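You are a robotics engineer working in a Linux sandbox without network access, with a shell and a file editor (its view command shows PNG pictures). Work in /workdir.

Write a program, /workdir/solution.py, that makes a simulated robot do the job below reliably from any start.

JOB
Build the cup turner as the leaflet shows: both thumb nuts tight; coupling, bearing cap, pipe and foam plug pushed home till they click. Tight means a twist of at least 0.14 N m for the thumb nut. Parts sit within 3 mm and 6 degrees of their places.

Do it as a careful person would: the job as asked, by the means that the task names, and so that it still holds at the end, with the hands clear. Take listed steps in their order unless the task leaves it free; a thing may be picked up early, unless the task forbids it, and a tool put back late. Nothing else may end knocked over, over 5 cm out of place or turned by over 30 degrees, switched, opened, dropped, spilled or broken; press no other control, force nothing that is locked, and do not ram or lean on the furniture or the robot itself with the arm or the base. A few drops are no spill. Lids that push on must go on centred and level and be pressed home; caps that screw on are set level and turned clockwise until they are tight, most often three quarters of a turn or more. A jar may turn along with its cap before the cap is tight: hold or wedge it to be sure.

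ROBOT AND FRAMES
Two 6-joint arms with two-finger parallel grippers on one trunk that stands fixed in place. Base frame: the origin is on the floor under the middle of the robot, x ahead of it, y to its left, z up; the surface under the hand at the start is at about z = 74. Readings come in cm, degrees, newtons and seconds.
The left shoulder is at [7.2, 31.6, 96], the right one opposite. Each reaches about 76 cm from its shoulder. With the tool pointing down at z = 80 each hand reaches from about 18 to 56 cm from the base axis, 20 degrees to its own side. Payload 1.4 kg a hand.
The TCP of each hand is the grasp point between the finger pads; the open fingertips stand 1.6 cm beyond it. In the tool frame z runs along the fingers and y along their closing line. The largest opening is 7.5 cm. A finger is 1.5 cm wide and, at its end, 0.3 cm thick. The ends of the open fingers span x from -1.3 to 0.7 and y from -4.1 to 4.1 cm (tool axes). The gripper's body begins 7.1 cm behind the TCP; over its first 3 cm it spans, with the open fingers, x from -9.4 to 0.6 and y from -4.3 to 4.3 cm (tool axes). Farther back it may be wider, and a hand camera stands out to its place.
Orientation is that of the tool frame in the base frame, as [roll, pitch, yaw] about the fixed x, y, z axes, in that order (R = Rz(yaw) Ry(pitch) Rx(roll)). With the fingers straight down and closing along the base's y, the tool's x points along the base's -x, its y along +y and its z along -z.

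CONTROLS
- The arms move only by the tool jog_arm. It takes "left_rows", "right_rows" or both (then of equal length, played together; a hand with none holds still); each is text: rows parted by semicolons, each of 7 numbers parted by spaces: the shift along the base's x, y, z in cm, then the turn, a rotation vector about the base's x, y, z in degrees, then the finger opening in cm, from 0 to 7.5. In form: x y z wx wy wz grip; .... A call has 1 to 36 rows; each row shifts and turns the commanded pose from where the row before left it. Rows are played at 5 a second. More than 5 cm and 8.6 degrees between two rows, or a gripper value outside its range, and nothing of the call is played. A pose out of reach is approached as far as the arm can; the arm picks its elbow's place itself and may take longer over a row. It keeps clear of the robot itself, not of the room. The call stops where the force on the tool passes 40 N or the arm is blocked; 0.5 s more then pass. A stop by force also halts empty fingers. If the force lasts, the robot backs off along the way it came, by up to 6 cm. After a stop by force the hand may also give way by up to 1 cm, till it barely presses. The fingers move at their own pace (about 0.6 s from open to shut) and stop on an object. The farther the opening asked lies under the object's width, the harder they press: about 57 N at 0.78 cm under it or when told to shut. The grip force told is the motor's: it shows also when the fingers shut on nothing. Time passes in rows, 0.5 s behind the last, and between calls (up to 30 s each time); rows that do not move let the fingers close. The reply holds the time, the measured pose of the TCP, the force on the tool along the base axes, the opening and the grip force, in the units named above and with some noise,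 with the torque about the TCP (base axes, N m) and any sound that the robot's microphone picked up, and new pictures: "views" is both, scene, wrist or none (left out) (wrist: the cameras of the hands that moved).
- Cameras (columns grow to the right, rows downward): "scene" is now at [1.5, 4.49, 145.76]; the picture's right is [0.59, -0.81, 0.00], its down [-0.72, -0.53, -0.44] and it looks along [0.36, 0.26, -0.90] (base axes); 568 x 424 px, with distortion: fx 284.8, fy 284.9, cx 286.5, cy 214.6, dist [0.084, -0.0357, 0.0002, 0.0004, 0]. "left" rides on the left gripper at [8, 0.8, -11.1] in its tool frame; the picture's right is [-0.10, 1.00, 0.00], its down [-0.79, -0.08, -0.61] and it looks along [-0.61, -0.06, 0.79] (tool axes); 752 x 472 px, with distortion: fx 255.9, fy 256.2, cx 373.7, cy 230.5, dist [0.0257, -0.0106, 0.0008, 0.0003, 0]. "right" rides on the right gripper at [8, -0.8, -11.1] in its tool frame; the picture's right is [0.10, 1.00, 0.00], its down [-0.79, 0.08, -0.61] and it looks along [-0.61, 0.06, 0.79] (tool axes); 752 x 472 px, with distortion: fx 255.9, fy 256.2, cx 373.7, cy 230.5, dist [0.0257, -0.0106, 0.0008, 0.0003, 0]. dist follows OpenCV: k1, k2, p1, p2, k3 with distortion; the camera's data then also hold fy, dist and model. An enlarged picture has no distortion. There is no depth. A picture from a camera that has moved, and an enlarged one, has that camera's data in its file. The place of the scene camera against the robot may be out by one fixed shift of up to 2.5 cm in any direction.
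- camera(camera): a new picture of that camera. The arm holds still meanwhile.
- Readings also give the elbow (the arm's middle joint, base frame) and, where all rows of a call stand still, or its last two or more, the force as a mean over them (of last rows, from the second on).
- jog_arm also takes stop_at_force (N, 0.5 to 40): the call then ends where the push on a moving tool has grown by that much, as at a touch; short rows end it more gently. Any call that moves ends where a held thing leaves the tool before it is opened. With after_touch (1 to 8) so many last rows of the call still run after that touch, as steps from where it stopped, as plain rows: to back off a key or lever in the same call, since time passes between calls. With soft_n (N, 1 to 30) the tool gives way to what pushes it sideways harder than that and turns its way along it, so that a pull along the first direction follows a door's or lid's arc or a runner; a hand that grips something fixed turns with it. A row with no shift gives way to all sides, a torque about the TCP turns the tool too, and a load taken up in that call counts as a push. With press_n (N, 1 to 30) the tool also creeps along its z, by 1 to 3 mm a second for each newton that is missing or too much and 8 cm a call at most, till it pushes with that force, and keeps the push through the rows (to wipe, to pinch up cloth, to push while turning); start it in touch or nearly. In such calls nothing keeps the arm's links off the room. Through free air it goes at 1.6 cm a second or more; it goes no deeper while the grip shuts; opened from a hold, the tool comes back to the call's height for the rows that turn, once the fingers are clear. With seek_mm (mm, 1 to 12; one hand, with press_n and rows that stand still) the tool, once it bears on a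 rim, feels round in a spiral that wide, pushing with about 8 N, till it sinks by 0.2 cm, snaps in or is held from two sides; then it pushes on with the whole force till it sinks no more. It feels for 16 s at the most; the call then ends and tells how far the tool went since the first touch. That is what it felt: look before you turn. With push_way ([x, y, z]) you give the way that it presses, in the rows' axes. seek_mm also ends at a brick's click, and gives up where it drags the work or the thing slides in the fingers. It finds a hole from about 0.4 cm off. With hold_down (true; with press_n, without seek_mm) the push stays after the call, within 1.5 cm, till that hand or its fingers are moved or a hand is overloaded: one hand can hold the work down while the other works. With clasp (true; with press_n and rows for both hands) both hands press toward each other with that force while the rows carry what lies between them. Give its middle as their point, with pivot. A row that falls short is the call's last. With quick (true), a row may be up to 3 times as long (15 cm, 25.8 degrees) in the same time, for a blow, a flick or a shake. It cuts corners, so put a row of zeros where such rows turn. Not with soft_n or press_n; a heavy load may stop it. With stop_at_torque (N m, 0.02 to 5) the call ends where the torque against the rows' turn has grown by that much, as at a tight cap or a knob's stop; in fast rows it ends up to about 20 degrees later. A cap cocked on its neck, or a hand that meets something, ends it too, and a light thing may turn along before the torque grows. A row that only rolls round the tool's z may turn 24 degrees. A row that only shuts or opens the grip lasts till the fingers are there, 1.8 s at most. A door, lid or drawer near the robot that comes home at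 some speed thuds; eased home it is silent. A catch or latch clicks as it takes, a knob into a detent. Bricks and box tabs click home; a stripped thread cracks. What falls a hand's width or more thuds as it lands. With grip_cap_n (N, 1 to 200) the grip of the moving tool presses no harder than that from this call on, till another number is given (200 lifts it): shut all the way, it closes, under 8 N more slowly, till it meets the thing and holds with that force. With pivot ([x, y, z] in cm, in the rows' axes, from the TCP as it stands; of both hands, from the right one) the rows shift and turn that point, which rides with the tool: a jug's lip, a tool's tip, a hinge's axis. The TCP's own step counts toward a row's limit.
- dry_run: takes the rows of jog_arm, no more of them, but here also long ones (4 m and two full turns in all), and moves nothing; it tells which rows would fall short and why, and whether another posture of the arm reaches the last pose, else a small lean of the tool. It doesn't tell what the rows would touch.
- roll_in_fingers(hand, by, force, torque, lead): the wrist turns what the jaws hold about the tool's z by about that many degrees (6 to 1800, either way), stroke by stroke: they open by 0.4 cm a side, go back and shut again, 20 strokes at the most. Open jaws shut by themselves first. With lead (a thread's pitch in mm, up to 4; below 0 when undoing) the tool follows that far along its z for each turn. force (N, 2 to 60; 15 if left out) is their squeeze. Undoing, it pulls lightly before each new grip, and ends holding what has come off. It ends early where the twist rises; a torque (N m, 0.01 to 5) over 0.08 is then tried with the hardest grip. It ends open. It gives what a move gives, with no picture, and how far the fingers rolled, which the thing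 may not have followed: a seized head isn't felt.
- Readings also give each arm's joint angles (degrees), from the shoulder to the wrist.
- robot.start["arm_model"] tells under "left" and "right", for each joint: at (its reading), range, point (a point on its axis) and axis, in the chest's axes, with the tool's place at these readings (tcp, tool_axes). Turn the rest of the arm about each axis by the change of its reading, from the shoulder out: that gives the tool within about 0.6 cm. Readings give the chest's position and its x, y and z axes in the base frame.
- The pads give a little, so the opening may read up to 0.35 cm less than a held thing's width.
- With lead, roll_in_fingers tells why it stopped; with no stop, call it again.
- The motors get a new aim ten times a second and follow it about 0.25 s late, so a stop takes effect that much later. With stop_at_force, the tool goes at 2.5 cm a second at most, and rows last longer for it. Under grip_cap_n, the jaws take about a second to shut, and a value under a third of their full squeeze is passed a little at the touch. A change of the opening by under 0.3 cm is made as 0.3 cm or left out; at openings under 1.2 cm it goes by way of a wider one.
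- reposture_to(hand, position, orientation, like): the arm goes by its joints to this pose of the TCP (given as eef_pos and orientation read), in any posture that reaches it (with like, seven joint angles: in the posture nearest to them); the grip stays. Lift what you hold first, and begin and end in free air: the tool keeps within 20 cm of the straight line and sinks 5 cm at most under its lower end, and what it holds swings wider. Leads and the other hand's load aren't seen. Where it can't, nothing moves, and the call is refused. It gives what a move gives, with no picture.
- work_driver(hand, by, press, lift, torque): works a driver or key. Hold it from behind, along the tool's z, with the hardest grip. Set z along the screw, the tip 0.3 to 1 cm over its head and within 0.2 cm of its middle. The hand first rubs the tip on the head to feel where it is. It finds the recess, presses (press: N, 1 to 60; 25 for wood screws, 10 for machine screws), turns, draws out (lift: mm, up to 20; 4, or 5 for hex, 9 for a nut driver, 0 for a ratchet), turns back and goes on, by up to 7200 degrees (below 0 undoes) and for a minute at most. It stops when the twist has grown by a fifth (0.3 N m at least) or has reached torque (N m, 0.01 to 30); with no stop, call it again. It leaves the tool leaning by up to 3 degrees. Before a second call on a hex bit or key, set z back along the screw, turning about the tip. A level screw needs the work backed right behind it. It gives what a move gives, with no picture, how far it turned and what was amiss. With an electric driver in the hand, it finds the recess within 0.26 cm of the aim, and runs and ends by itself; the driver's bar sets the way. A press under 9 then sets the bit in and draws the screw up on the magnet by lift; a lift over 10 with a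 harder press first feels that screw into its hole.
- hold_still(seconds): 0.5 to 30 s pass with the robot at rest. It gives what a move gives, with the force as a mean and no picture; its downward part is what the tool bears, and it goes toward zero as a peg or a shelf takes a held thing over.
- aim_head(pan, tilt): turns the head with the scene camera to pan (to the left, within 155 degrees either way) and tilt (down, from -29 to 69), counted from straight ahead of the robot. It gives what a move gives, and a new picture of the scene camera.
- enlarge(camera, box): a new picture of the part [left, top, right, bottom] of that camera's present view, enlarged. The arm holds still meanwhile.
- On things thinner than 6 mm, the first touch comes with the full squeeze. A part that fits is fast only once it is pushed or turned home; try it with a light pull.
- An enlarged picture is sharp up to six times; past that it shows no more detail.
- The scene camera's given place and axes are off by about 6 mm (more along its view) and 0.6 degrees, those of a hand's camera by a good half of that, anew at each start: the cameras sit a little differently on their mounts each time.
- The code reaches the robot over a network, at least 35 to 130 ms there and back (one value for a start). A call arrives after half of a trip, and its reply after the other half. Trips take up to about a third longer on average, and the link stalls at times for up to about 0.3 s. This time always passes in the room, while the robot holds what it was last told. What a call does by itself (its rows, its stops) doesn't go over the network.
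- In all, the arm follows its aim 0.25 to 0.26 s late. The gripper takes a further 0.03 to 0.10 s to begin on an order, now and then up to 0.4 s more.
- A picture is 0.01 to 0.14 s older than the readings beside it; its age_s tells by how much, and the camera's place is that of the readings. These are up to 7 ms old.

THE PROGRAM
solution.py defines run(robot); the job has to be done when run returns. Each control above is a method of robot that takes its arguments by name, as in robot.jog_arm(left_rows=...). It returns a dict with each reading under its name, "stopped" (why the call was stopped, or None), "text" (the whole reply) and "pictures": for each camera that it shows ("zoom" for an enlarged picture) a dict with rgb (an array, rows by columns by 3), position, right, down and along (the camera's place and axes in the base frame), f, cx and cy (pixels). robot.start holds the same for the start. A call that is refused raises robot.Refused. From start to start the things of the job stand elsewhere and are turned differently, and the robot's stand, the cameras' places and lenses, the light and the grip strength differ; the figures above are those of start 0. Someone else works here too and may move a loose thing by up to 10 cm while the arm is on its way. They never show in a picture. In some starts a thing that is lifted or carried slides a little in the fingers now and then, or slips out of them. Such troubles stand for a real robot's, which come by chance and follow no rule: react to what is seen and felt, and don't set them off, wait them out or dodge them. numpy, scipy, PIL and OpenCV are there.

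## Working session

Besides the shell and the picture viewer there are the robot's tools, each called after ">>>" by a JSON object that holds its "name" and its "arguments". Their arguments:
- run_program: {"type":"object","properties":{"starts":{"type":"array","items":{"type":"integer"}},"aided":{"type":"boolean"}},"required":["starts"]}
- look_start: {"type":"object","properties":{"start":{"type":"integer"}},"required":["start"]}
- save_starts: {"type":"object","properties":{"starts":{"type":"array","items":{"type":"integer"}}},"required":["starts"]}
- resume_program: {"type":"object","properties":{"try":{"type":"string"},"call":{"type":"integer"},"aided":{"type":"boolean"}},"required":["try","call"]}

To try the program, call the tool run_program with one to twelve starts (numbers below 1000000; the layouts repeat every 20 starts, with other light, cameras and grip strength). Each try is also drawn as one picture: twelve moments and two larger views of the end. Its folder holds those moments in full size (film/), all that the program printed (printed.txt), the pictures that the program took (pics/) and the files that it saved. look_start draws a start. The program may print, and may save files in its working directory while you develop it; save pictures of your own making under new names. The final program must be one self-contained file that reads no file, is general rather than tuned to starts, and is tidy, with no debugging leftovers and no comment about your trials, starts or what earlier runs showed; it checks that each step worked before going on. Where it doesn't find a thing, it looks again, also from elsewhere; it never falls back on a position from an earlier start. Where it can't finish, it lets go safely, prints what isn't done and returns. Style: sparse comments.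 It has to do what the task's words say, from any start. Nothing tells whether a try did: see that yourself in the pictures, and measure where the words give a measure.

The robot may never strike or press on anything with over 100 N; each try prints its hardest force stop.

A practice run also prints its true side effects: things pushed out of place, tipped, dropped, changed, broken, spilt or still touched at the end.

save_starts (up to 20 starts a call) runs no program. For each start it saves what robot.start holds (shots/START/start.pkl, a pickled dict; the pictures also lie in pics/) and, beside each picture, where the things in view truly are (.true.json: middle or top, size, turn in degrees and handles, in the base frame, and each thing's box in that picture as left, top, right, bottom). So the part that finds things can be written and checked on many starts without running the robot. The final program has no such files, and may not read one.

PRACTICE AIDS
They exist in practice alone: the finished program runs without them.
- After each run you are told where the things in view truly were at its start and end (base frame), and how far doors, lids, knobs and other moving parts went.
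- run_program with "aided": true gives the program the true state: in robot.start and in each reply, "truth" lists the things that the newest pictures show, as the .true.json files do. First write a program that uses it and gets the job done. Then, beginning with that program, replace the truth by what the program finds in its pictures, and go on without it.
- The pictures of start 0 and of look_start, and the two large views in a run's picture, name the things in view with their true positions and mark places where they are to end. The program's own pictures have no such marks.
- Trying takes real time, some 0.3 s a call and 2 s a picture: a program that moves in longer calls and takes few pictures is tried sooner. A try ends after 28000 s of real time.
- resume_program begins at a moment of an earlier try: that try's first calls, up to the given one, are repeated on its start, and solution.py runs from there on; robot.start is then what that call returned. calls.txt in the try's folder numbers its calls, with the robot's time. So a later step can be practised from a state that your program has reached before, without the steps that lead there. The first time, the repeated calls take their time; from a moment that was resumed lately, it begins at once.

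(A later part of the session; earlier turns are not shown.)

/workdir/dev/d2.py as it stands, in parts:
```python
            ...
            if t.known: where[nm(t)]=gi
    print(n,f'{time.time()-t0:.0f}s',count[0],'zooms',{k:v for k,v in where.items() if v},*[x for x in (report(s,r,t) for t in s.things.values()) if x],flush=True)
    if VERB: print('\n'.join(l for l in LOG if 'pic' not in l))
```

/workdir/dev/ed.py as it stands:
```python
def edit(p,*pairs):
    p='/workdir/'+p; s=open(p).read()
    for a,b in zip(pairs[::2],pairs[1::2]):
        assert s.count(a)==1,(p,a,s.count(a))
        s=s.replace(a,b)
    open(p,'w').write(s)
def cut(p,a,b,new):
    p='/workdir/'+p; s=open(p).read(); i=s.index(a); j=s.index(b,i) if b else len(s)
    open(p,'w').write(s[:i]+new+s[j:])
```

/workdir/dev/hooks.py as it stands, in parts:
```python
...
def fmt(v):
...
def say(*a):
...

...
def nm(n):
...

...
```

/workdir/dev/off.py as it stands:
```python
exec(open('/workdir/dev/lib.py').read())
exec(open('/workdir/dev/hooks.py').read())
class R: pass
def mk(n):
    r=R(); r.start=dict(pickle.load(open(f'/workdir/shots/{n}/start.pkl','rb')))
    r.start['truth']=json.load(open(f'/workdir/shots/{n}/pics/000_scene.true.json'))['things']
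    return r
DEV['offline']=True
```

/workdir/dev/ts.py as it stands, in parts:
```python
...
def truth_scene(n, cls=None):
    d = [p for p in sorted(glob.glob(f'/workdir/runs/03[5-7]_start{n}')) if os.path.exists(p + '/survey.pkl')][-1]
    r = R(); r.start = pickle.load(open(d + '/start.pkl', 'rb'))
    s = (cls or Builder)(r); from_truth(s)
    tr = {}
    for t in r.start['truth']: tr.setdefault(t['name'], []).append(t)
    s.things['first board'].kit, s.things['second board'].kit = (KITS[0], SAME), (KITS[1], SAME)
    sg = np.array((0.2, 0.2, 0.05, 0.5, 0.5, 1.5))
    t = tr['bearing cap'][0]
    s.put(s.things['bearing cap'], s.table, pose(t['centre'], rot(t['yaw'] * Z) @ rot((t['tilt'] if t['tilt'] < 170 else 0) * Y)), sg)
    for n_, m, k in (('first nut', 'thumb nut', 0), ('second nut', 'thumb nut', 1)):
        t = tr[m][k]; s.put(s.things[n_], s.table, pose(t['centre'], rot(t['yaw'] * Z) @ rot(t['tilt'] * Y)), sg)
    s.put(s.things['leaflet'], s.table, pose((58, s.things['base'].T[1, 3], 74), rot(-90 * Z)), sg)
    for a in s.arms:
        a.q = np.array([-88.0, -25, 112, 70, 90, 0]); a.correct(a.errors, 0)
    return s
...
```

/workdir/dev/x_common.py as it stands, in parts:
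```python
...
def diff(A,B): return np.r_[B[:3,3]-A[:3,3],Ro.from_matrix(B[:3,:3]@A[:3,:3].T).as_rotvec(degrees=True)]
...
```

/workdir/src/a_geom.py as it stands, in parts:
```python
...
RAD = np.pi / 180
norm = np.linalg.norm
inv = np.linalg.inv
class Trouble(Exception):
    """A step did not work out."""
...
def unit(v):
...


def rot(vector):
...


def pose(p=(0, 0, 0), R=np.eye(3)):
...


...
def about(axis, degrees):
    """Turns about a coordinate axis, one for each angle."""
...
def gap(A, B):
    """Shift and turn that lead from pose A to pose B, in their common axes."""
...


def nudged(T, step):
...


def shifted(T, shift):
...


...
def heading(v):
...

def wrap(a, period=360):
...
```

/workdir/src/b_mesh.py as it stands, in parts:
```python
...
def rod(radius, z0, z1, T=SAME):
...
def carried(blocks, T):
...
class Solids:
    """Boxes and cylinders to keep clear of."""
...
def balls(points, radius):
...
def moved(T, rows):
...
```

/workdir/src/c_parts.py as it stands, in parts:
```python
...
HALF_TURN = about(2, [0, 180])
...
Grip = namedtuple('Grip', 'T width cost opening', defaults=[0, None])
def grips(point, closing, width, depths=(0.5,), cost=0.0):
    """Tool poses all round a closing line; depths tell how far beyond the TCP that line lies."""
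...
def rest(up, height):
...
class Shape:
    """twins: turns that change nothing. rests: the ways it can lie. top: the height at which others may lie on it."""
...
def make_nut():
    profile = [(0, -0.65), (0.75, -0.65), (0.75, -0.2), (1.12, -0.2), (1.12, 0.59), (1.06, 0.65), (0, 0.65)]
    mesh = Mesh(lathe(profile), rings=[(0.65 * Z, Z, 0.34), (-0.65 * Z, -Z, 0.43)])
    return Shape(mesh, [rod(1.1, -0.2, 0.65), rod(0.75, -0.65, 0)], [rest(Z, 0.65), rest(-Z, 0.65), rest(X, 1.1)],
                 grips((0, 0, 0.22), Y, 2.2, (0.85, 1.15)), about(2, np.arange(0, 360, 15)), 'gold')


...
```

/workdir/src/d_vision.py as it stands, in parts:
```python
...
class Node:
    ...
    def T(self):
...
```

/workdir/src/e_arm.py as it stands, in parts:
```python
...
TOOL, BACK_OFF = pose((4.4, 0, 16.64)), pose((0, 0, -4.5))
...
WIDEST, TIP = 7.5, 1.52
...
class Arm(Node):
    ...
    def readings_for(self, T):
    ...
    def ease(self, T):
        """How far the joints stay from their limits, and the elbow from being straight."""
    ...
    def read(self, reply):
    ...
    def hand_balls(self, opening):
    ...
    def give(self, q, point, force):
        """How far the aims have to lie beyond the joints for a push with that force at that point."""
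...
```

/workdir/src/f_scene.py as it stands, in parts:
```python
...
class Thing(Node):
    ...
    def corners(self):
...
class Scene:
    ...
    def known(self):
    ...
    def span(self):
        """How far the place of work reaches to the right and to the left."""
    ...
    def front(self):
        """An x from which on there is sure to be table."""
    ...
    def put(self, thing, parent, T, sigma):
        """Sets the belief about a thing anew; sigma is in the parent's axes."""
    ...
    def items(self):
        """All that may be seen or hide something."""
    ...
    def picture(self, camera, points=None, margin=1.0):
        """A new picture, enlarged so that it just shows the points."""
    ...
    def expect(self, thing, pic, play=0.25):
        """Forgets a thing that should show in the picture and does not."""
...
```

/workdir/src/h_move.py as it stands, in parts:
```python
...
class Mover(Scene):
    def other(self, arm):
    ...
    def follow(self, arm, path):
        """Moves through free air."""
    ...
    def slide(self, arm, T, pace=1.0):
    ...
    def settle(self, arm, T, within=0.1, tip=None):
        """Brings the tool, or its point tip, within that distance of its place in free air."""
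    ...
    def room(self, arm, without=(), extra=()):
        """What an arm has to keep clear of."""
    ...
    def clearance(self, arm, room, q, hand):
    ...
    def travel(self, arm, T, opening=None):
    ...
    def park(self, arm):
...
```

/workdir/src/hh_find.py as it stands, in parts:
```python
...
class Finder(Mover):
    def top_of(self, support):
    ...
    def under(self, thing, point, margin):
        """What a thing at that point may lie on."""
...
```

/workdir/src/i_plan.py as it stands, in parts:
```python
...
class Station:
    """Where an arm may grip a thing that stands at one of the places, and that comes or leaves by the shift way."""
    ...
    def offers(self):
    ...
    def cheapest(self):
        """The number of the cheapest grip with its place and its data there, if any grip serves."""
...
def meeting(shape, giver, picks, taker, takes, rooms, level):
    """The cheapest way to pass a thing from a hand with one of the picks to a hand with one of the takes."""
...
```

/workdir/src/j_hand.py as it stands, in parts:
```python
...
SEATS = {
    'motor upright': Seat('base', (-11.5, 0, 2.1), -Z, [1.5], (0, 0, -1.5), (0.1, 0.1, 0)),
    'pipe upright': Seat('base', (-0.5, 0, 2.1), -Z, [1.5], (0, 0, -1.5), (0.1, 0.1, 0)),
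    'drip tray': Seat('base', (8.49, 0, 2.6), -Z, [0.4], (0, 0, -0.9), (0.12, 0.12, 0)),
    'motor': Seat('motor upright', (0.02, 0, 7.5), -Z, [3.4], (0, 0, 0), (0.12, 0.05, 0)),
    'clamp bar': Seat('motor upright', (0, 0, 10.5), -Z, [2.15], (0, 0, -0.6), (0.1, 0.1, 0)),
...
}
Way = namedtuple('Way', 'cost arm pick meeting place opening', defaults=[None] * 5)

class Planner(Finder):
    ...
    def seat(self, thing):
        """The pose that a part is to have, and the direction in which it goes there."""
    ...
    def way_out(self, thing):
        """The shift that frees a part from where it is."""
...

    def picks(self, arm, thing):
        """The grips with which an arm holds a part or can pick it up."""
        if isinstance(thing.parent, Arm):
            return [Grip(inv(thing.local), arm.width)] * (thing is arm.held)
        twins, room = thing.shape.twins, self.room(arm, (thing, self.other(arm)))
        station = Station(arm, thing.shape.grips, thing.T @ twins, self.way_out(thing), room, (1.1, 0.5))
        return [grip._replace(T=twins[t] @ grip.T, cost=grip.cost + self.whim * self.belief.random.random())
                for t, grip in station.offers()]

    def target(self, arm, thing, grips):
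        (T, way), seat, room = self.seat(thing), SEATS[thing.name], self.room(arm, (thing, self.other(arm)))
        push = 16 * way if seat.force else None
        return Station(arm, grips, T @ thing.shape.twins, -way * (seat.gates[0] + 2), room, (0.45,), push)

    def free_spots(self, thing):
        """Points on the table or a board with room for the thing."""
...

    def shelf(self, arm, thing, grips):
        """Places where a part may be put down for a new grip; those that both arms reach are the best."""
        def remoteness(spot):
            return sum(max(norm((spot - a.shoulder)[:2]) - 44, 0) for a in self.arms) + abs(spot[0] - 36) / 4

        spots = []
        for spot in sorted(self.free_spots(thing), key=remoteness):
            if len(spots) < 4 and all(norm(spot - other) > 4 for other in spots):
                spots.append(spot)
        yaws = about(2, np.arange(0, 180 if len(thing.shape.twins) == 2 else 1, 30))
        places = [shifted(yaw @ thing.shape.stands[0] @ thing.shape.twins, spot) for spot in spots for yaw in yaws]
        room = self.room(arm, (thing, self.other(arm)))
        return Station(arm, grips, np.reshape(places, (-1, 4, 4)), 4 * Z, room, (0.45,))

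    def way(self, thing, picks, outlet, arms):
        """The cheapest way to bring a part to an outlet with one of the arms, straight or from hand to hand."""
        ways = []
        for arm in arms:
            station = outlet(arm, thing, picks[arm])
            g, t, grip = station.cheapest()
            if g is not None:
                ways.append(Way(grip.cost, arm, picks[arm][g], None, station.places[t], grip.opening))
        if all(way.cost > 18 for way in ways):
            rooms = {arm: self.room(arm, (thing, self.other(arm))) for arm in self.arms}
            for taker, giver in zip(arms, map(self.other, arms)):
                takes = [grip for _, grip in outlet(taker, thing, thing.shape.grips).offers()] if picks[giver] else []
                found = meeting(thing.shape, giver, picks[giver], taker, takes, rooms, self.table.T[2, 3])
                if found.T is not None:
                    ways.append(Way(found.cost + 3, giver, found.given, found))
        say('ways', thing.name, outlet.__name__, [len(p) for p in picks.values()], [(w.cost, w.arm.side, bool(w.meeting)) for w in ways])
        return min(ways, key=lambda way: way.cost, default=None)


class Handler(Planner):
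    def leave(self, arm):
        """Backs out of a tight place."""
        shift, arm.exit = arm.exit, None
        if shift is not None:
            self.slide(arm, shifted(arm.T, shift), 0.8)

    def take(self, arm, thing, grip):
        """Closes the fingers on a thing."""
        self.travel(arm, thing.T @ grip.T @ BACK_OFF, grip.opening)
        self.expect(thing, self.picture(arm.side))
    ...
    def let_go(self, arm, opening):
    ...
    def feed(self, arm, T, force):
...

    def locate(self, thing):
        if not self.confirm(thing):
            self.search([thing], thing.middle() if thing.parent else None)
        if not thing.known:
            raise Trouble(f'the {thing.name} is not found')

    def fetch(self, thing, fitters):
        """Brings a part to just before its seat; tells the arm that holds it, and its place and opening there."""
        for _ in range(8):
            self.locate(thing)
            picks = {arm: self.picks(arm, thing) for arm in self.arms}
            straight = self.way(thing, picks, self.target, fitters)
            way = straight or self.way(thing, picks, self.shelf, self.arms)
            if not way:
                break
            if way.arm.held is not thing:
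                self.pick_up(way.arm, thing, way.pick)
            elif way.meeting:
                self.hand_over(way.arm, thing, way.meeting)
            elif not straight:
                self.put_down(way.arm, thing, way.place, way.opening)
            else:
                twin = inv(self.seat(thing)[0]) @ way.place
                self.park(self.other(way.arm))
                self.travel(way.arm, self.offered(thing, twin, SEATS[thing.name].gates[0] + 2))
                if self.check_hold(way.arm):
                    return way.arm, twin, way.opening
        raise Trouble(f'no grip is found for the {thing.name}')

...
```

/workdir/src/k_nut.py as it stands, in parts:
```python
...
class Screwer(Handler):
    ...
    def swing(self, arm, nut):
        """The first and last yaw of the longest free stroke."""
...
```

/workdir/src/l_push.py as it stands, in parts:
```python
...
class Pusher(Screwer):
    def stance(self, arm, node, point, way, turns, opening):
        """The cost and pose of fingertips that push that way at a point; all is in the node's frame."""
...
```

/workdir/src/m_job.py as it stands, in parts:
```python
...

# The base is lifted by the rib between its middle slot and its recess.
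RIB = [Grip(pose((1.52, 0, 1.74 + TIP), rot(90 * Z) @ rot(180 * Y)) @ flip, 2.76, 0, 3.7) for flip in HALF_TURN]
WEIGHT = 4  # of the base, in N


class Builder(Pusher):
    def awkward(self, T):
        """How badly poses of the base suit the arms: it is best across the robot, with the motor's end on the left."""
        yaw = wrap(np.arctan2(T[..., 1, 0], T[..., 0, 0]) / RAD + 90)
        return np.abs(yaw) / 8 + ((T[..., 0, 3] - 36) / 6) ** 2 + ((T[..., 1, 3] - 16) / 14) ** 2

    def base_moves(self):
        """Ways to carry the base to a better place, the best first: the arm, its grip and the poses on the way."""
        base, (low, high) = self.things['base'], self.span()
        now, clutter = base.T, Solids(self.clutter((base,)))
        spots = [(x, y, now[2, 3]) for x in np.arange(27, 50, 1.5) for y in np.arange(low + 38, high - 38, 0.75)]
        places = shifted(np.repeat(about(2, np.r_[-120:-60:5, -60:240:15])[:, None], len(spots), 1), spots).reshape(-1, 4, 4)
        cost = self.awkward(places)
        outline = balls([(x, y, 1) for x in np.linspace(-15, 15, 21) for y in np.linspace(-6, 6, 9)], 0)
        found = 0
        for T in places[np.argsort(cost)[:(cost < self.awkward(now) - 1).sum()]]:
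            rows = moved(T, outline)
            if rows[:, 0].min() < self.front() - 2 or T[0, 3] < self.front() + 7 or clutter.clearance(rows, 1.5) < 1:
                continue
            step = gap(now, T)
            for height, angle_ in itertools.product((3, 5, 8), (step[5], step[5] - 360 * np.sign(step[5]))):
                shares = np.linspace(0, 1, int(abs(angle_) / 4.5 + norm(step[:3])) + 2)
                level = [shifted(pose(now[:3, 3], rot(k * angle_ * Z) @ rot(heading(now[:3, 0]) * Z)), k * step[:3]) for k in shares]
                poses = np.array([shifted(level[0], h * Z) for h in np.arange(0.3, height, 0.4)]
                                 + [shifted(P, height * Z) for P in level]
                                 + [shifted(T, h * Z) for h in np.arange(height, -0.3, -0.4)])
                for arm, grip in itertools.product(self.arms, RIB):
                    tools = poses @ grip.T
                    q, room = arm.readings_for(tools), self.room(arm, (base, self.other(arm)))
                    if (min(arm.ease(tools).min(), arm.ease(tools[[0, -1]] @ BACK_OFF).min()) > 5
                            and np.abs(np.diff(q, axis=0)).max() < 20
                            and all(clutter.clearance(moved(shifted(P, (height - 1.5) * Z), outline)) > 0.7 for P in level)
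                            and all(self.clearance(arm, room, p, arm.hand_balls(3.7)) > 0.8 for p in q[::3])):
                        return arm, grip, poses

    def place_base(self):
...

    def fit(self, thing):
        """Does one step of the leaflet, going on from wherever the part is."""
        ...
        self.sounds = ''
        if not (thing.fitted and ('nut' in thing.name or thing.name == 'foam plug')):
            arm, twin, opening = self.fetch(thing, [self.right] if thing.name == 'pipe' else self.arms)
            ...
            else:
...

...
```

View /tmp/m.png

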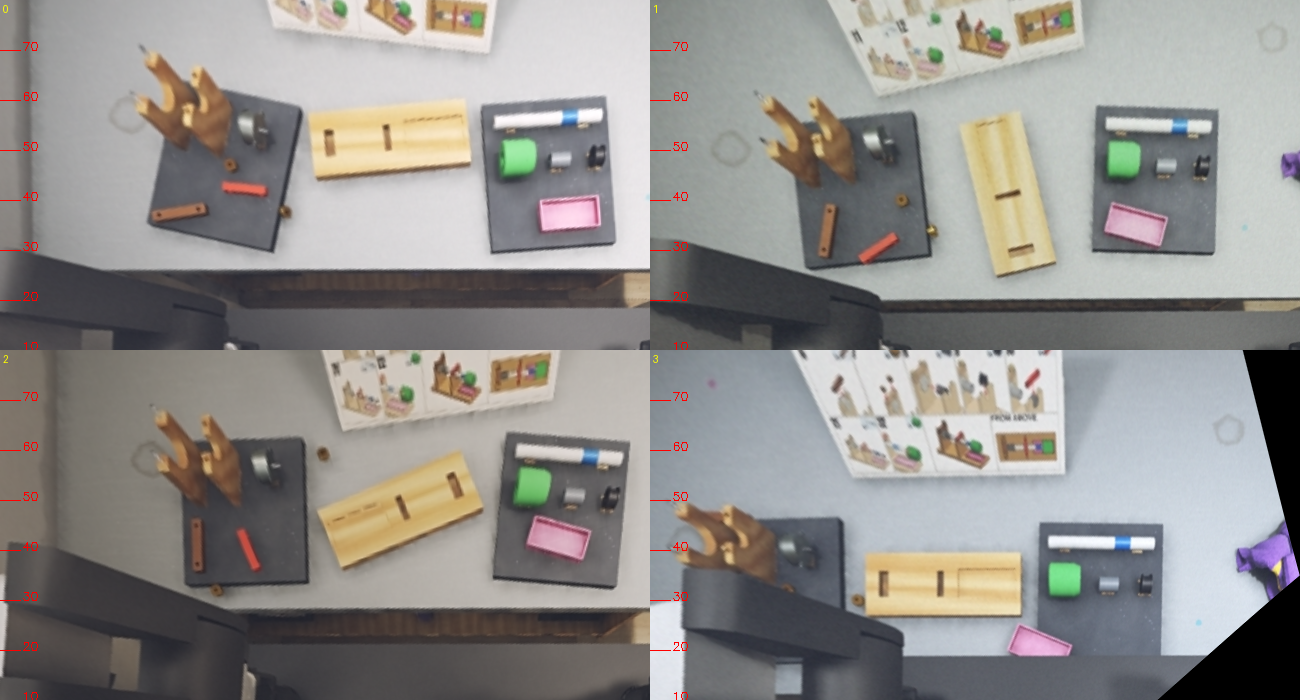

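```bash
cd /workdir; export OMP_NUM_THREADS=1 OPENBLAS_NUM_THREADS=1; sed -i 's/pose((58, s.things/pose((s.front() + 35, s.things/' dev/ts.py; cat > /tmp/a.py <<'E'
exec(open('/workdir/dev/ts.py').read())
for n in (1,2,10,15,13,7):
    s=truth_scene(n); b=s.things['base']; t0=time.time(); out=[]
    print(n, b.T[:2,3], f'{heading(b.T[:3,0]):.0f} awk {s.awkward(b.T):.1f} span', fmt(s.span()), f'front {s.front():.1f}', end=' ')
    print([(a.side, f'{a.ease(b.T@g.T):.0f}') for a in s.arms for g in RIB], end=' ')
    for k in range(3):
        m = s.awkward(b.T)>3.2 and s.base_moves()
        if not m: break
        b.local=inv(s.table.T)@m[2][-1]
        print('->', m[0].side, b.T[:2,3], f'{heading(b.T[:3,0]):.0f} h{m[2][:,2,3].max()-74:.0f} awk {s.awkward(b.T):.1f}', end=' ')
    print(f'{time.time()-t0:.1f}s', flush=True)
E
timeout 550 python /tmp/a.py; sed -n 1,164p src/b_mesh.py | grep -n "def \|class "; grep -n "class Solids" -A32 src/b_mesh.py
```

```text
1 [35.1  9.2] 97 awk 21.9 span (-46.10 69.60) front 17.7 [('left', '-16'), ('left', '50'), ('right', '-10'), ('right', '1')] -> left [33.    7.65] -70 h3 awk 3.1 17.0s
2 [50.9 10.7] -85 awk 6.9 span (-43.80 69.50) front 29.7 [('left', '-99'), ('left', '-29'), ('right', '-99'), ('right', '-99')] 19.4s
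10 [45.  11.2] 113 awk 22.0 span (-44.20 69.10) front 30.6 [('left', '-10'), ('left', '38'), ('right', '-99'), ('right', '-99')] -> left [43.5 13.3] -45 h3 awk 7.2 -> left [39.  13.3] -90 h3 awk 0.3 16.9s
15 [41.5 16.9] 13 awk 13.7 span (-35.80 72.70) front 29.9 [('left', '2'), ('left', '44'), ('right', '-99'), ('right', '-99')] -> left [43.5  16.45] -45 h3 awk 7.2 -> left [43.5  16.45] -90 h5 awk 1.6 2.1s
13 [46.4 19.3] -63 awk 6.4 span (-35.60 79.40) front 30.3 [('left', '36'), ('left', '-14'), ('right', '-99'), ('right', '-99')] -> left [43.5 17.4] -85 h3 awk 2.2 0.2s
7 [34.7 21.7] 125 awk 18.3 span (-34.10 78.00) front 23.5 [('left', '-5'), ('left', '43'), ('right', '-99'), ('right', '-99')] -> left [37.5 17.4] -45 h3 awk 5.7 -> left [36.   19.65] -90 h5 awk 0.1 13.5s
5:def triangles(face):
22:def prism(outline, z0, z1, T=SAME):
29:def box(xs, ys, zs):
33:def lathe(profile, T=SAME, n=40):
45:def pocket(xs, ys, top, depth):
51:def plate(xs, ys, zs, hollows):
65:class Mesh:
68:    def __init__(self, *solids, rings=()):
95:    def neighbours(faces, p, q, own):
105:    def surface(self, spacing):
121:def block(xs, ys, zs):
126:def rod(radius, z0, z1, T=SAME):
130:def carried(blocks, T):
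134:class Solids:
137:    def __init__(self, blocks):
142:    def distances(self, points, which=slice(None)):
151:    def clearance(self, balls, enough=3.0):
159:def balls(points, radius):
163:def moved(T, rows):
134:class Solids:
135-    """Boxes and cylinders to keep clear of."""
136-
137-    def __init__(self, blocks):
138-        self.back = inv(np.array([b.T for b in blocks]))
139-        self.half = np.array([b.half for b in blocks])
140-        self.round = np.array([b.round for b in blocks])
141-
142-    def distances(self, points, which=slice(None)):
143-        back, half = self.back[which], self.half[which][:, None]
144-        local = np.abs(points @ back[:, :3, :3].transpose(0, 2, 1) + back[:, None, :3, 3])
145-        rods = self.round[which]
146-        local[rods, :, 0] = np.hypot(local[rods, :, 0], local[rods, :, 1])
147-        local[rods, :, 1] = 0
148-        out = local - half
149-        return norm(np.maximum(out, 0), axis=2) + np.minimum(out.max(2), 0)
150-
151-    def clearance(self, balls, enough=3.0):
152-        """Least distance to the balls, given as rows of centre and radius."""
153-        centres, radii = balls[:, :3], balls[:, 3]
154-        middle = centres.mean(0)
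155-        near = self.distances(middle[None])[:, 0] < (norm(centres - middle, axis=1) + radii).max() + enough
156-        return min(enough, (self.distances(centres, near) - radii).min()) if near.any() else enough
157-
158-
159-def balls(points, radius):
160-    return np.c_[points, np.full(len(points), radius)]
161-
162-
163-def moved(T, rows):
164-    return np.c_[apply(T, rows[:, :3]), rows[:, 3]]
```

```bash
cd /workdir; export OMP_NUM_THREADS=1 OPENBLAS_NUM_THREADS=1; cat > /tmp/e.py <<'E'
exec(open('/workdir/dev/ed.py').read())
cut('src/m_job.py', '# The base is lifted', '    def fit(self', '''# The base is lifted by the rib between its middle slot and its recess.
RIB = [Grip(pose((1.52, 0, 1.74 + 0.3 * abs(np.sin(lean * RAD))), rot(lean * X) @ rot(90 * Z) @ rot(180 * Y)) @ flip
            @ pose(-TIP * Z), 2.76, abs(lean) / 6, 3.7) for lean in (0, -12, 12, -24, 24) for flip in HALF_TURN]
FOOT = balls([(x, y, 1) for x in np.linspace(-15, 15, 21) for y in np.linspace(-6, 6, 9)], 0)
WEIGHT = 4  # of the base, in N


def awkward(T):
    """How badly poses of the base suit the arms: it is best across the robot, with the motor's end on the left."""
    yaw = wrap(np.arctan2(T[..., 1, 0], T[..., 0, 0]) / RAD + 90)
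    return np.abs(yaw) / 8 + ((T[..., 0, 3] - 36) / 6) ** 2 + ((T[..., 1, 3] - 16) / 14) ** 2


def flights(start, end, clutter):
    """Ways to carry the base over the clutter from one level pose to another, the lowest first."""
    step = gap(start, end)
    for height, yaw in itertools.product((1.5, 3, 5, 8), (step[5], step[5] - 360 * np.sign(step[5]))):
        shares = np.linspace(0, 1, int(abs(yaw) / 4.5 + norm(step[:3])) + 2)
        level = [nudged(start, np.r_[k * step[:3] + height * Z, 0, 0, k * yaw]) for k in shares]
        if all(clutter.clearance(moved(shifted(T, -1.5 * Z), FOOT)) > 0.7 for T in level):
            rises = np.arange(0.3, height, 0.3)
            yield np.array([shifted(start, h * Z) for h in rises] + level + [shifted(end, (h - 0.5) * Z) for h in rises[::-1]])


class Builder(Pusher):
    def __init__(self, robot):
        super().__init__(robot)
        self.base, self.done = self.things['base'], []

    def base_move(self):
        """The best way to carry the base to a better place: the arm, its grip and the poses on the way."""
        (low, high), now = self.span(), pose(self.base.T[:3, 3], rot(heading(self.base.T[:3, 0]) * Z))
        spots = [(x, y, now[2, 3]) for x in np.arange(self.front() + 7, 50, 1.5) for y in np.arange(low + 38, high - 38, 0.7)]
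        places = shifted(np.repeat(about(2, np.r_[-120:-60:5, -60:240:15])[:, None], len(spots), 1), spots).reshape(-1, 4, 4)
        places, clutter = places[awkward(places) < awkward(now) - 1], Solids(self.clutter((self.base,)))
        places = np.array([T for T in places if moved(T, FOOT)[:, 0].min() > self.front() - 2
                           and clutter.clearance(moved(T, FOOT), 1.5) > 1] + [now])
        options = []
        for arm, grip in itertools.product(self.arms, RIB):
            ease = np.minimum(arm.ease(places @ grip.T), arm.ease(places @ grip.T @ BACK_OFF))
            costs = awkward(places) + grip.cost + self.whim * self.belief.random.random()
            options += [(costs[k], arm, grip, places[k]) for k in np.flatnonzero(np.minimum(ease[:-1], ease[-1]) > 5)]
        rooms = {arm: self.room(arm, (self.base, self.other(arm))) for arm in self.arms}
        for _, arm, grip, T in sorted(options, key=lambda option: option[0]):
            for poses in flights(now, T, clutter) if abs(T - now).max() else ():
                q, hand = arm.readings_for(poses @ grip.T), arm.hand_balls(grip.opening)
                if (arm.ease(poses @ grip.T).min() > 5 and np.abs(np.diff(q, axis=0)).max() < 20
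                        and all(self.clearance(arm, rooms[arm], p, hand) > 0.8 for p in q[::3])):
                    return arm, grip, inv(now) @ poses

    def drop_base(self, arm):
        """Lowers the base onto the table and lets go of it."""
        T = pose((*self.base.T[:2, 3], self.table.T[2, 3]), rot(heading(self.base.T[:3, 0]) * Z))
        with contextlib.suppress(Trouble):
            self.feed(arm, shifted(T, -0.1 * Z) @ inv(self.base.local), 0 * Z)
        self.let_go(arm, RIB[0].opening)
        self.put(self.base, self.table, T, (0.5, 0.5, 0.03, 0.2, 0.2, 3))
        self.leave(arm)

    def place_base(self):
        """Turns and shifts the base, if need be, till both hands can work on it."""
        base = self.base
        for _ in range(4):
            self.locate(base)
            move = awkward(base.T) > 3.2 and self.base_move()
            say('base', base.T[:2, 3], heading(base.T[:3, 0]), awkward(base.T), move and (move[0].side, move[1].cost, (base.T @ move[2][-1])[:2, 3], heading((base.T @ move[2][-1])[:3, 0]), move[2][:, 2, 3].max()))
            if not move:
                return
            arm, grip, poses = move
            self.park(self.other(arm))
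            self.take(arm, base, grip)
            tools = pose(base.T[:3, 3], rot(heading(base.T[:3, 0]) * Z)) @ poses @ grip.T
            q, borne = arm.readings_for(tools), np.clip(2 * poses[:, 2, 3], 0, 1)[:, None]
            self.follow(arm, q + borne * arm.give(q, tools[:, :3, 3], WEIGHT * Z))
            self.drop_base(arm)
            self.expect(base, self.picture(arm.side))

''')
E
python /tmp/e.py; cat > /tmp/a.py <<'E'
exec(open('/workdir/dev/ts.py').read())
for n in range(20):
    s=truth_scene(n); b=s.things['base']; t0=time.time(); out=[]
    print(n, b.T[:2,3], f'{heading(b.T[:3,0]):.0f} awk {awkward(b.T):.1f}', end=' ')
    for k in range(3):
        m = awkward(b.T)>3.2 and s.base_move()
        if not m: break
        T=b.T@m[2][-1]; T[2,3]=74; b.local=inv(s.table.T)@T
        print('->', m[0].side, m[1].cost, b.T[:2,3], f'{heading(b.T[:3,0]):.0f} h{m[2][:,2,3].max():.1f} awk {awkward(b.T):.1f}', end=' ')
    print(f'{time.time()-t0:.1f}s', flush=True)
E
timeout 550 python /tmp/a.py
```

```text
0 [32.5 30. ] -90 awk 1.3 0.0s
1 [35.1  9.2] 97 awk 21.9 -> left 0.0 [32.21  8.7 ] -70 h1.5 awk 3.2 6.0s
2 [50.9 10.7] -85 awk 6.9 -> left 2.0 [36.71 13.8 ] -90 h1.5 awk 0.0 1.0s
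3 [26.4 19.2] -88 awk 2.9 0.0s
4 [33.9 25.3] -173 awk 10.9 -> left 0.0 [35.7 28.5] -90 h3.0 awk 0.8 3.6s
5 [32.5 20. ] -90 awk 0.4 0.0s
6 [35.9 25.1] -96 awk 1.2 0.0s
7 [34.7 21.7] 125 awk 18.3 -> left 4.0 [33.5 20. ] -90 h3.0 awk 0.3 3.5s
8 [36.4 18.2] -172 awk 10.3 -> left 0.0 [33.94 14.6 ] -90 h5.0 awk 0.1 2.5s
9 [39.4 25.4] -79 awk 2.1 0.0s
10 [45.  11.2] 113 awk 22.0 -> left 2.0 [42.09 12.  ] -60 h1.5 awk 4.9 -> left 0.0 [37.59 13.4 ] -90 h1.5 awk 0.1 3.6s
11 [29.3  9.8] -11 awk 11.3 -> left 0.0 [36.89 15.5 ] -90 h1.5 awk 0.0 4.5s
12 [39.3 20.3] -86 awk 0.9 0.0s
13 [46.4 19.3] -63 awk 6.4 -> left 0.0 [43.31 17.1 ] -85 h1.5 awk 2.1 1.2s
14 [36.7 29.5] 96 awk 22.7 -> left 0.0 [38.69 25.1 ] -30 h1.5 awk 8.1 -> left 0.0 [35.69 27.9 ] -90 h5.0 awk 0.7 5.1s
15 [41.5 16.9] 13 awk 13.7 -> left 2.0 [42.89 16.9 ] -90 h5.0 awk 1.3 1.5s
16 [41.1 10.3] -93 awk 1.3 0.0s
17 [32.9 29.3] 88 awk 23.4 -> left 0.0 [38.47 26.2 ] -30 h1.5 awk 8.2 -> left 0.0 [35.47 28.3 ] -90 h5.0 awk 0.8 4.6s
18 [38.7 23.3] -95 awk 1.1 0.0s
19 [35.5 24.2] 158 awk 14.4 -> left 0.0 [36.09 23.1 ] -90 h3.0 awk 0.3 3.3s
```

```bash
cd /workdir; export OMP_NUM_THREADS=1 OPENBLAS_NUM_THREADS=1; cat > /tmp/e.py <<'E'
exec(open('/workdir/dev/ed.py').read())
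edit('src/m_job.py','shifted(end, (h - 0.5) * Z)','shifted(end, h * Z)', 'awkward(base.T) > 3.2', 'awkward(base.T) > 2.5')
E
python /tmp/e.py; cat > dev/p1.py <<'E'
# offline plan of the whole job
exec(open('/workdir/dev/ts.py').read())
_say=say
def say(*a): pass
def stance_cost(s, f, *a):
    out=[]
    def touch(arm,node,point,way,turns,opening):
        try: out.append(f'{s.stance(arm,node,point,way,turns,opening)[0]:.0f}')
        except Trouble as t: out.append('FAIL')
    s.touch=touch; f(*a); return out[0] if out else ''
def plan(n):
    s=truth_scene(n); b=s.base; t0=time.time()
    for k in range(3):
        m = awkward(b.T)>2.5 and s.base_move()
        if not m: break
        T=b.T@m[2][-1]; T[2,3]=74; b.local=inv(s.table.T)@T
    line=f'{n} {b.T[:2,3].round()} {heading(b.T[:3,0]):.0f} '
    for name in SEATS:
        th=s.things[name]; t1=time.time(); fitters=[s.right] if name=='pipe' else s.arms; txt=''
        for k in range(3):
            picks={a:s.picks(a,th) for a in s.arms}
            way=s.way(th,picks,s.target,fitters)
            if way: break
            way=s.way(th,picks,s.shelf,s.arms)
            if not way: break
            txt+=f'shelf{nm(way.arm)}{"x"*bool(way.meeting)}{way.cost:.0f},'
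            if way.meeting:
                a=s.other(way.arm); g,t,_=(st:=s.shelf(a,th,[way.meeting.taken])).cheapest(); place=st.places[t]
            else: place=way.place
            s.put(th,s.table,place,np.zeros(6))
        if not way: txt+=f'NONE{[len(p) for p in picks.values()]}'; arm=s.right
        else:
            arm=s.other(way.arm) if way.meeting else way.arm
            txt+=f'{nm(way.arm)}{"x"*bool(way.meeting)}{way.cost:.0f}'
        if SEATS[name].force and name!='foam plug': txt+='b'+stance_cost(s,s.brace,arm,th)
        s.put(th,s.things[SEATS[name].host],s.seat(th)[0],np.zeros(6)); th.fitted=True
        if name=='foam plug': txt+='p'+stance_cost(s,s.on_axis,s.right,th,2.8)+'b'+stance_cost(s,s.brace,s.right,th)
        if 'nut' in name: txt+='s'+'/'.join(f'{-np.diff(s.swing(a,th))[0]}' for a in s.arms)
        line+=f'{nm(th)}:{txt}'+(f'({time.time()-t1:.0f}s)' if time.time()-t1>8 else '')+' '
    print(line,f'{time.time()-t0:.0f}s',flush=True)
for n in map(int,sys.argv[1:]): plan(n)
E
(timeout 570 python dev/p1.py 0 1 2 3 4 5 6 7 8 9 > /tmp/p1a.txt 2>&1 &  timeout 570 python dev/p1.py 10 11 12 13 14 15 16 17 18 19 > /tmp/p1b.txt 2>&1; wait); cat /tmp/p1a.txt /tmp/p1b.txt
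```

```text
0 [32. 30.] -90 MU:L2 PU:L1 tray:L5 motor:L2 bar:L6 n1:L3s230/0 n2:L4s235/0 coup:L7b6 bush:L2 cap:shelfLx14,shelfR3,shelfR3,R3b pipe:R9b7 foam:L6p4b7  14s
1 [37. 10.] -90 MU:L1 PU:L1 tray:R5 motor:L2 bar:L4 n1:L4s230/0 n2:NONE[0, 0]s235/0 coup:R9b4 bush:R2 cap:Lx18b(10s) pipe:R8b4 foam:R6p4b4  27s
2 [37. 14.] -90 MU:L1 PU:L1 tray:R4 motor:L2 bar:L4 n1:L3s235/0 n2:NONE[0, 0]s230/0 coup:R9b4 bush:R3 cap:Lx16b pipe:R8b4 foam:R7p4b4  12s
3 [36. 17.] -90 MU:L1 PU:L1 tray:L3 motor:L2 bar:L4 n1:L3s235/0 n2:L3s235/0 coup:L7b4 bush:L3 cap:Lx19b pipe:R8b5 foam:L6p4b5  11s
4 [36. 28.] -90 MU:L1 PU:L1 tray:L5 motor:L2 bar:L4 n1:L3s230/0 n2:L3s235/0 coup:L7b6 bush:L2 cap:shelfLx14,L14b pipe:R9b6 foam:L6p4b6  13s
5 [32. 20.] -90 MU:L1 PU:L1 tray:R5 motor:L2 bar:L4 n1:L3s235/0 n2:NONE[0, 0]s240/0 coup:L7b5 bush:R3 cap:Lx19b pipe:R8b5 foam:L6p4b5  11s
6 [36. 25.] -96 MU:L3 PU:L1 tray:L3 motor:L2 bar:L5 n1:L7s230/0 n2:NONE[0, 0]s235/0 coup:L9b5 bush:L3 cap:L5b pipe:R9b6 foam:L6p4b6  6s
7 [33. 20.] -90 MU:L1 PU:L1 tray:L3 motor:L2 bar:L4 n1:L3s235/0 n2:L7s235/0 coup:L10b5 bush:L3 cap:Lx19b pipe:R8b5 foam:L6p4b5  14s
8 [34. 15.] -90 MU:L1 PU:L1 tray:R4 motor:L2 bar:L4 n1:NONE[0, 0]s235/0 n2:L6s235/0 coup:R9b4 bush:R3 cap:Lx16b pipe:R8b4 foam:L6p4b4  12s
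9 [39. 25.] -79 MU:L1 PU:L1 tray:L3 motor:L2 bar:L4 n1:L3s230/0 n2:NONE[0, 0]s235/0 coup:L7b6 bush:L3 cap:Lx22b pipe:R8b5 foam:L6p5b5  9s
10 [38. 13.] -90 MU:L1 PU:L1 tray:R3 motor:L2 bar:L4 n1:L5s230/0 n2:L3s230/0 coup:R9b4 bush:R3 cap:Lx16b pipe:R8b4 foam:R7p4b4  9s
11 [37. 16.] -90 MU:L1 PU:L1 tray:R6 motor:L2 bar:L4 n1:L3s230/0 n2:L3s235/0 coup:R10b4 bush:R3 cap:Lx17b pipe:R8b4 foam:L6p4b4  15s
12 [39. 20.] -86 MU:L1 PU:L1 tray:L3 motor:L2 bar:L4 n1:L3s230/0 n2:L3s235/0 coup:L10b5 bush:L4 cap:Lx22b pipe:R8b5 foam:L6p4b5  10s
13 [43. 17.] -85 MU:L3 PU:L1 tray:L3 motor:L2 bar:L4 n1:L3s230/0 n2:L3s235/0 coup:R10b4 bush:R4 cap:NONE[0, 0]b pipe:R8b4 foam:L6p5b4  11s
14 [36. 28.] -90 MU:L3 PU:L1 tray:L3 motor:L2 bar:L4 n1:L3s230/0 n2:L3s230/0 coup:L7b6 bush:L2 cap:shelfLx14,L5b pipe:R9b6 foam:L6p4b6  18s
15 [43. 17.] -90 MU:L1 PU:L1 tray:L3 motor:L2 bar:L4 n1:L3s225/0 n2:NONE[0, 0]s235/0 coup:R12b5 bush:R5 cap:Lx18b pipe:R8b5 foam:L6p4b5  9s
16 [41. 10.] -93 MU:L1 PU:L1 tray:L4 motor:L2 bar:L4 n1:L3s225/0 n2:L3s230/0 coup:R9b4 bush:R3 cap:Lx16b pipe:R8b4 foam:R6p4b4  8s
17 [35. 28.] -90 MU:L3 PU:L1 tray:L3 motor:L2 bar:L4 n1:NONE[0, 0]s230/0 n2:L3s235/0 coup:L7b6 bush:L2 cap:shelfLx15,L4b pipe:R9b6 foam:L6p4b6  17s
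18 [39. 23.] -95 MU:L1 PU:L1 tray:L5 motor:L2 bar:L4 n1:L3s230/0 n2:L4s230/0 coup:L7b5 bush:L2 cap:shelfLx14,shelfR3,shelfR3,R3b pipe:R9b6 foam:L6p4b6  16s
19 [36. 23.] -90 MU:L1 PU:L1 tray:L3 motor:L2 bar:L4 n1:L3s235/0 n2:L3s230/0 coup:L7b5 bush:Rx11(13s) cap:shelfLx14,L4b pipe:R9b5 foam:L6p4b5  32s
```

```bash
cd /workdir; export OMP_NUM_THREADS=1 OPENBLAS_NUM_THREADS=1; cat > /tmp/a.py <<'E'
exec(open('/workdir/dev/ts.py').read())
ims=[]
for n,name in ((1,'second nut'),(2,'second nut'),(5,'second nut'),(6,'second nut'),(9,'second nut'),(15,'second nut'),(8,'first nut'),(17,'first nut'),(13,'bearing cap')):
    s=truth_scene(n); t=s.things[name]
    tr=[x for x in s.robot.start['truth'] if norm(np.subtract(x['centre'][:2],t.T[:2,3]))<0.3][0]
    d={nm(o):round(float(Solids(carried(o.shape.blocks,o.T)).clearance(moved(t.T,t.shape.balls),9)),1) for o in s.known() if o is not t}
    print(n,name,tr['centre'],tr['yaw'],tr['tilt'],tr['foot_top_z'],{k:v for k,v in d.items() if v<4},[len(s.picks(a,t)) for a in s.arms])
E
python /tmp/a.py
```

```text
1 second nut [34.9, 27.5, 74.6] 82.0 0 [74.0, 75.3] {'base': 2.1, 'B1': 1.5} [12, 2]
2 second nut [37.3, 31.2, 75.0] -158.0 59 [73.4, 76.6] {'B1': -0.2, 'cap': 2.7} [0, 0]
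5 second nut [31.8, 37.0, 74.6] -29.0 0 [74.0, 75.3] {'base': 0.9, 'B1': 1.6} [10, 0]
6 second nut [27.6, 45.7, 74.6] -14.0 180 [74.0, 75.3] {'B1': 1.9} [0, 0]
9 second nut [34.3, 43.5, 75.1] 2.0 90 [73.6, 76.5] {'base': 2.6, 'B1': -0.3} [0, 0]
15 second nut [34.6, 31.8, 75.1] -173.0 90 [73.6, 76.5] {'B1': -0.1} [0, 0]
8 first nut [56.3, 43.4, 74.6] 150.0 180 [74.0, 75.3] {'leaflet': 2.2, 'B1': 2.6} [0, 0]
17 first nut [22.7, 56.0, 74.6] -8.0 180 [74.0, 75.3] {'B1': 2.1} [0, 0]
13 bearing cap [58.7, 55.6, 76.4] 17.0 90 [75.8, 77.0] {'B1': 0.0, 'PU': 2.3, 'MU': -0.1} [0, 0]
```

```bash
cd /workdir; export OMP_NUM_THREADS=1 OPENBLAS_NUM_THREADS=1; cat > /tmp/e.py <<'E'
exec(open('/workdir/dev/ed.py').read())
edit('src/c_parts.py', """    return Shape(mesh, [rod(1.1, -0.2, 0.65), rod(0.75, -0.65, 0)], [rest(Z, 0.65), rest(-Z, 0.65), rest(X, 1.1)],
                 grips((0, 0, 0.22), Y, 2.2, (0.85, 1.15)), about""", """    holds = grips((0, 0, 0.22), Y, 2.2, (0.85, 1.1, 1.28)) + grips((0, 0, 0), Z, 1.3, (1.0,), 2)[:6:2]
    return Shape(mesh, [rod(1.1, -0.2, 0.65), rod(0.75, -0.65, 0)], [rest(Z, 0.65), rest(-Z, 0.65), rest(X, 1.1)],
                 holds, about""".replace("[:6:2]", "[:2]"))
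cut('src/j_hand.py', '    def picks(self', '    def target(', '''    def picks(self, arm, thing, shift=(0, 0, 0)):
        """The grips with which an arm holds a part, or can pick it up where it is or that far off."""
        if isinstance(thing.parent, Arm):
            return [Grip(inv(thing.local), arm.width)] * (thing is arm.held)
        twins, room = thing.shape.twins, self.room(arm, (thing, self.other(arm)))
        station = Station(arm, thing.shape.grips, shifted(thing.T, shift) @ twins, self.way_out(thing), room, MARGINS)
        return [grip._replace(T=twins[t] @ grip.T, cost=grip.cost + self.whim * self.belief.random.random())
                for t, grip in station.offers()]

''')
cut('src/j_hand.py', '    def shelf(self', '    def way(self', '''    def shelf(self, thing, fitters):
        """An outlet of places where a part may be put down, each with the cost of going on from there."""
        def remoteness(spot):
            return sum(max(norm((spot - a.shoulder)[:2]) - 44, 0) for a in self.arms) + abs(spot[0] - 36) / 4

        def outlet(arm, _, grips):
            station = Station(arm, grips, (places[:, None] @ shape.twins).reshape(-1, 4, 4), 4 * Z, rooms[arm], (0.45,))
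            station.rough += np.repeat(onward, len(shape.twins))
            return station

        shape, spots = thing.shape, []
        for spot in sorted(self.free_spots(thing), key=remoteness):
            if len(spots) < 6 and all(norm(spot - other) > 5 for other in spots):
                spots.append(spot)
        yaws = about(2, np.arange(0, 180 if len(shape.twins) == 2 else 1, 30))
        places = np.reshape([shifted(yaw @ shape.stands[0], spot) for spot in spots for yaw in yaws], (-1, 4, 4))
        rooms = {arm: self.room(arm, (thing, self.other(arm))) for arm in self.arms}
        wanted = {arm: [grip for _, grip in self.target(arm, thing, shape.grips).offers()] for arm in fitters}
        onward = [min([25] + [Station(arm, wanted[arm], T @ shape.twins, 4 * Z, rooms[arm], MARGINS).cheapest()[2].cost
                              for arm in fitters]) for T in places]
        return outlet

''')
edit('src/j_hand.py', "Way = namedtuple(", "MARGINS = 1.1, 0.5  # between an open finger and the part\nWay = namedtuple(",
 "self.way(thing, picks, self.shelf, self.arms)", "any(picks.values()) and self.way(thing, picks, self.shelf(thing, fitters), self.arms)",
 """            if not way:
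                break
            if way.arm.held is not thing:""", """            if not way:
                self.nudge(thing)
            elif way.arm.held is not thing:""",
 "    def locate(self, thing):", '''    def nudge(self, thing):
        """Pushes a part that no grip gets at to a place where one does."""
        found = not isinstance(thing.parent, Arm) and not thing.fitted and next(self.sweeps(thing), None)
        if not found:
            raise Trouble(f'no grip is found for the {thing.name}')
        arm, T, opening, shift, stroke = found
        say('nudge', thing.name, arm.side, shift, T[:3, 2], opening)
        local = inv(thing.T) @ T
        self.park(self.other(arm))
        self.travel(arm, shifted(T, 4 * Z), opening)
        self.expect(thing, self.picture(arm.side))
        arm.exit = 4 * Z
        self.slide(arm, shifted(thing.T @ local, 0.8 * Z), 0.7)
        self.settle(arm, thing.T @ local, 0.15)
        self.slide(arm, shifted(thing.T @ local, stroke), 0.5)
        self.slide(arm, shifted(arm.T, -unit(shift)), 0.5)
        self.put(thing, thing.parent, shifted(thing.T, shift), (0.8, 0.8, 0.1, 1, 1, 10))
        thing.doubtful = True
        self.leave(arm)

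    def locate(self, thing):''',
 """

class Handler(Planner):""", '''
    def sweeps(self, thing):
        """Pushes that bring a part within grip: arm, first pose and opening, the part's shift and the hand's."""
        shape, middle, support = thing.shape, thing.middle(), thing.parent
        clutter, own = Solids(self.clutter((thing, support))), Solids(carried(shape.blocks, thing.T))
        body, floor = moved(thing.T, shape.balls), self.top_of(support) + 0.35
        leans = [rot(side * X) @ rot((180 + lean) * Y) @ flip[:3, :3]
                 for side in (0, -12, 12) for lean in (0, -15, 15, -30, 30, -45, 45) for flip in HALF_TURN]
        for length, yaw in itertools.product((4, 7, 10), about(2, self.belief.random.permutation(12) * 30)):
            way, across = yaw[:3, 0], yaw[:3, 1]
            goal, least = middle + length * way, min(clutter.clearance(body) - 0.1, 0.3)
            if (self.under(thing, goal, 1.5) != [support] or goal[0] < min(self.front() + 4, middle[0])
                    or any(clutter.clearance(moved(pose(k * way), body)) < least for k in range(1, length + 1))
                    or not any(self.picks(arm, thing, length * way) for arm in self.arms)):
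                continue
            opening = float(np.clip(0.5 * np.ptp(thing.corners() @ across), 0, 4))
            for R, arm in itertools.product(leans, self.arms):
                hand, T = arm.hand_balls(opening), pose(middle, yaw[:3, :3] @ R) @ pose(-TIP * Z)
                T[2, 3] += floor - moved(T, hand[hand[:, 2] > 0])[:, 2].min()
                while own.clearance(moved(T, hand)) < 0.6:
                    T = shifted(T, -0.2 * way)
                stroke, room = (length + 0.7) * way, self.room(arm, (thing, self.other(arm)))
                poses = np.array([shifted(T, k * stroke + h * Z) for k in np.linspace(0, 1, 5) for h in (0, 4)])
                if arm.ease(poses).min() > 4 and all(self.clearance(arm, room, q, hand) > 0.25 for q in arm.readings_for(poses)):
                    yield arm, T, opening, length * way, stroke


class Handler(Planner):''')
edit('dev/p1.py', "way=s.way(th,picks,s.shelf,s.arms)\n            if not way: break", """way=any(picks.values()) and s.way(th,picks,outlet:=s.shelf(th,fitters),s.arms)
            if not way:
                f=next(s.sweeps(th),None)
                if not f: break
                txt+=f'nudge{nm(f[0])}{f[3][:2].round()},'; s.put(th,th.parent,shifted(th.T,f[3]),np.zeros(6)); continue""", "st:=s.shelf(a,th,", "st:=outlet(a,th,", "s.put(th,s.table,place,", "s.put(th,s.under(th,place[:3,3],0)[0],place,")
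edit('dev/ts.py', "    for a in s.arms:\n        a.q", """    for t in s.things.values():
        if t.name in SEATS:
            sup = s.under(t, t.T[:3, 3], 0)[0]; s.put(t, sup, t.T, sg)
            if 'nut' in t.name and sup is s.table:
                B = s.things['first board']; d = Solids(carried(B.shape.blocks, B.T)).clearance(moved(t.T, t.shape.balls))
                if d < 0: s.put(t, sup, shifted(t.T, d * Y), sg)
    for a in s.arms:\n        a.q""")
E
python /tmp/e.py; (timeout 570 python dev/p1.py 0 1 2 4 5 6 > /tmp/p1a.txt 2>&1 &  timeout 570 python dev/p1.py 8 9 13 15 17 18 > /tmp/p1b.txt 2>&1; wait); cat /tmp/p1a.txt /tmp/p1b.txt
```

```text
0 [32. 30.] -90 MU:L2 PU:L1 tray:L5 motor:L2 bar:L6 n1:L3s230/0 n2:L4s235/0 coup:L7b6 bush:L2 cap:shelfLx22,L7b pipe:R9b7 foam:L6p4b7  13s
1 [37. 10.] -90 MU:L1 PU:L1 tray:R5 motor:L2 bar:L4 n1:L4s230/0 n2:L5s235/0 coup:R9b4 bush:R2 cap:Lx18b(8s) pipe:R8b4 foam:R6p4b4  24s
2 [37. 13.] -90 MU:L1 PU:L1 tray:R4 motor:L2 bar:L4 n1:L3s230/0 n2:NONE[0, 0]s235/0 coup:R9b4 bush:R3 cap:Lx16b pipe:R8b4 foam:R7p4b4  10s
4 [36. 28.] -90 MU:L1 PU:L1 tray:L5 motor:L2 bar:L4 n1:L3s230/0 n2:L3s235/0 coup:L7b6 bush:L2 cap:shelfLx22,L8b pipe:R9b6 foam:L6p4b6  15s
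5 [32. 20.] -90 MU:L1 PU:L1 tray:R5 motor:L2 bar:L4 n1:L3s235/0 n2:nudgeL[-4.  0.],L4s240/0 coup:L7b5 bush:R3 cap:Lx19b pipe:R8b5 foam:L6p4b5  14s
6 [36. 25.] -96 MU:L3 PU:L1 tray:L3 motor:L2 bar:L5 n1:L7s230/0 n2:Lx18s235/0 coup:L9b5 bush:L3 cap:L5b pipe:R9b6 foam:L6p4b6  6s
8 [34. 15.] -90 MU:L1 PU:L1 tray:R4 motor:L2 bar:L4 n1:Lx16s235/0 n2:L5s235/0 coup:R9b4 bush:R3 cap:Lx16b pipe:R8b4 foam:L6p4b4  10s
9 [39. 25.] -79 MU:L1 PU:L1 tray:L3 motor:L2 bar:L4 n1:L3s230/0 n2:NONE[0, 0]s235/0 coup:L7b6 bush:L3 cap:Lx22b pipe:R8b5 foam:L6p5b5  11s
13 [43. 17.] -85 MU:L3 PU:L1 tray:L3 motor:L2 bar:L4 n1:L3s230/0 n2:L3s235/0 coup:R10b4 bush:R4 cap:nudgeL[-7.  0.],Lx19b pipe:R8b4 foam:L6p5b4  9s
15 [43. 17.] -90 MU:L1 PU:L1 tray:L3 motor:L2 bar:L4 n1:L3s225/0 n2:NONE[0, 0]s235/0(9s) coup:R12b5 bush:R5 cap:Lx18b pipe:R8b5 foam:L6p4b5  18s
17 [35. 28.] -90 MU:L3 PU:L1 tray:L3 motor:L2 bar:L4 n1:shelfLx19,L3s230/0(15s) n2:L3s235/0 coup:L7b6 bush:L2 cap:shelfLx19,L4b pipe:R9b6 foam:L6p4b6  32s
18 [39. 23.] -95 MU:L1 PU:L1 tray:L5 motor:L2 bar:L4 n1:L3s230/0 n2:L4s230/0 coup:L7b5 bush:L2 cap:shelfLx22,L8b pipe:R9b6 foam:L6p4b6  10s
```

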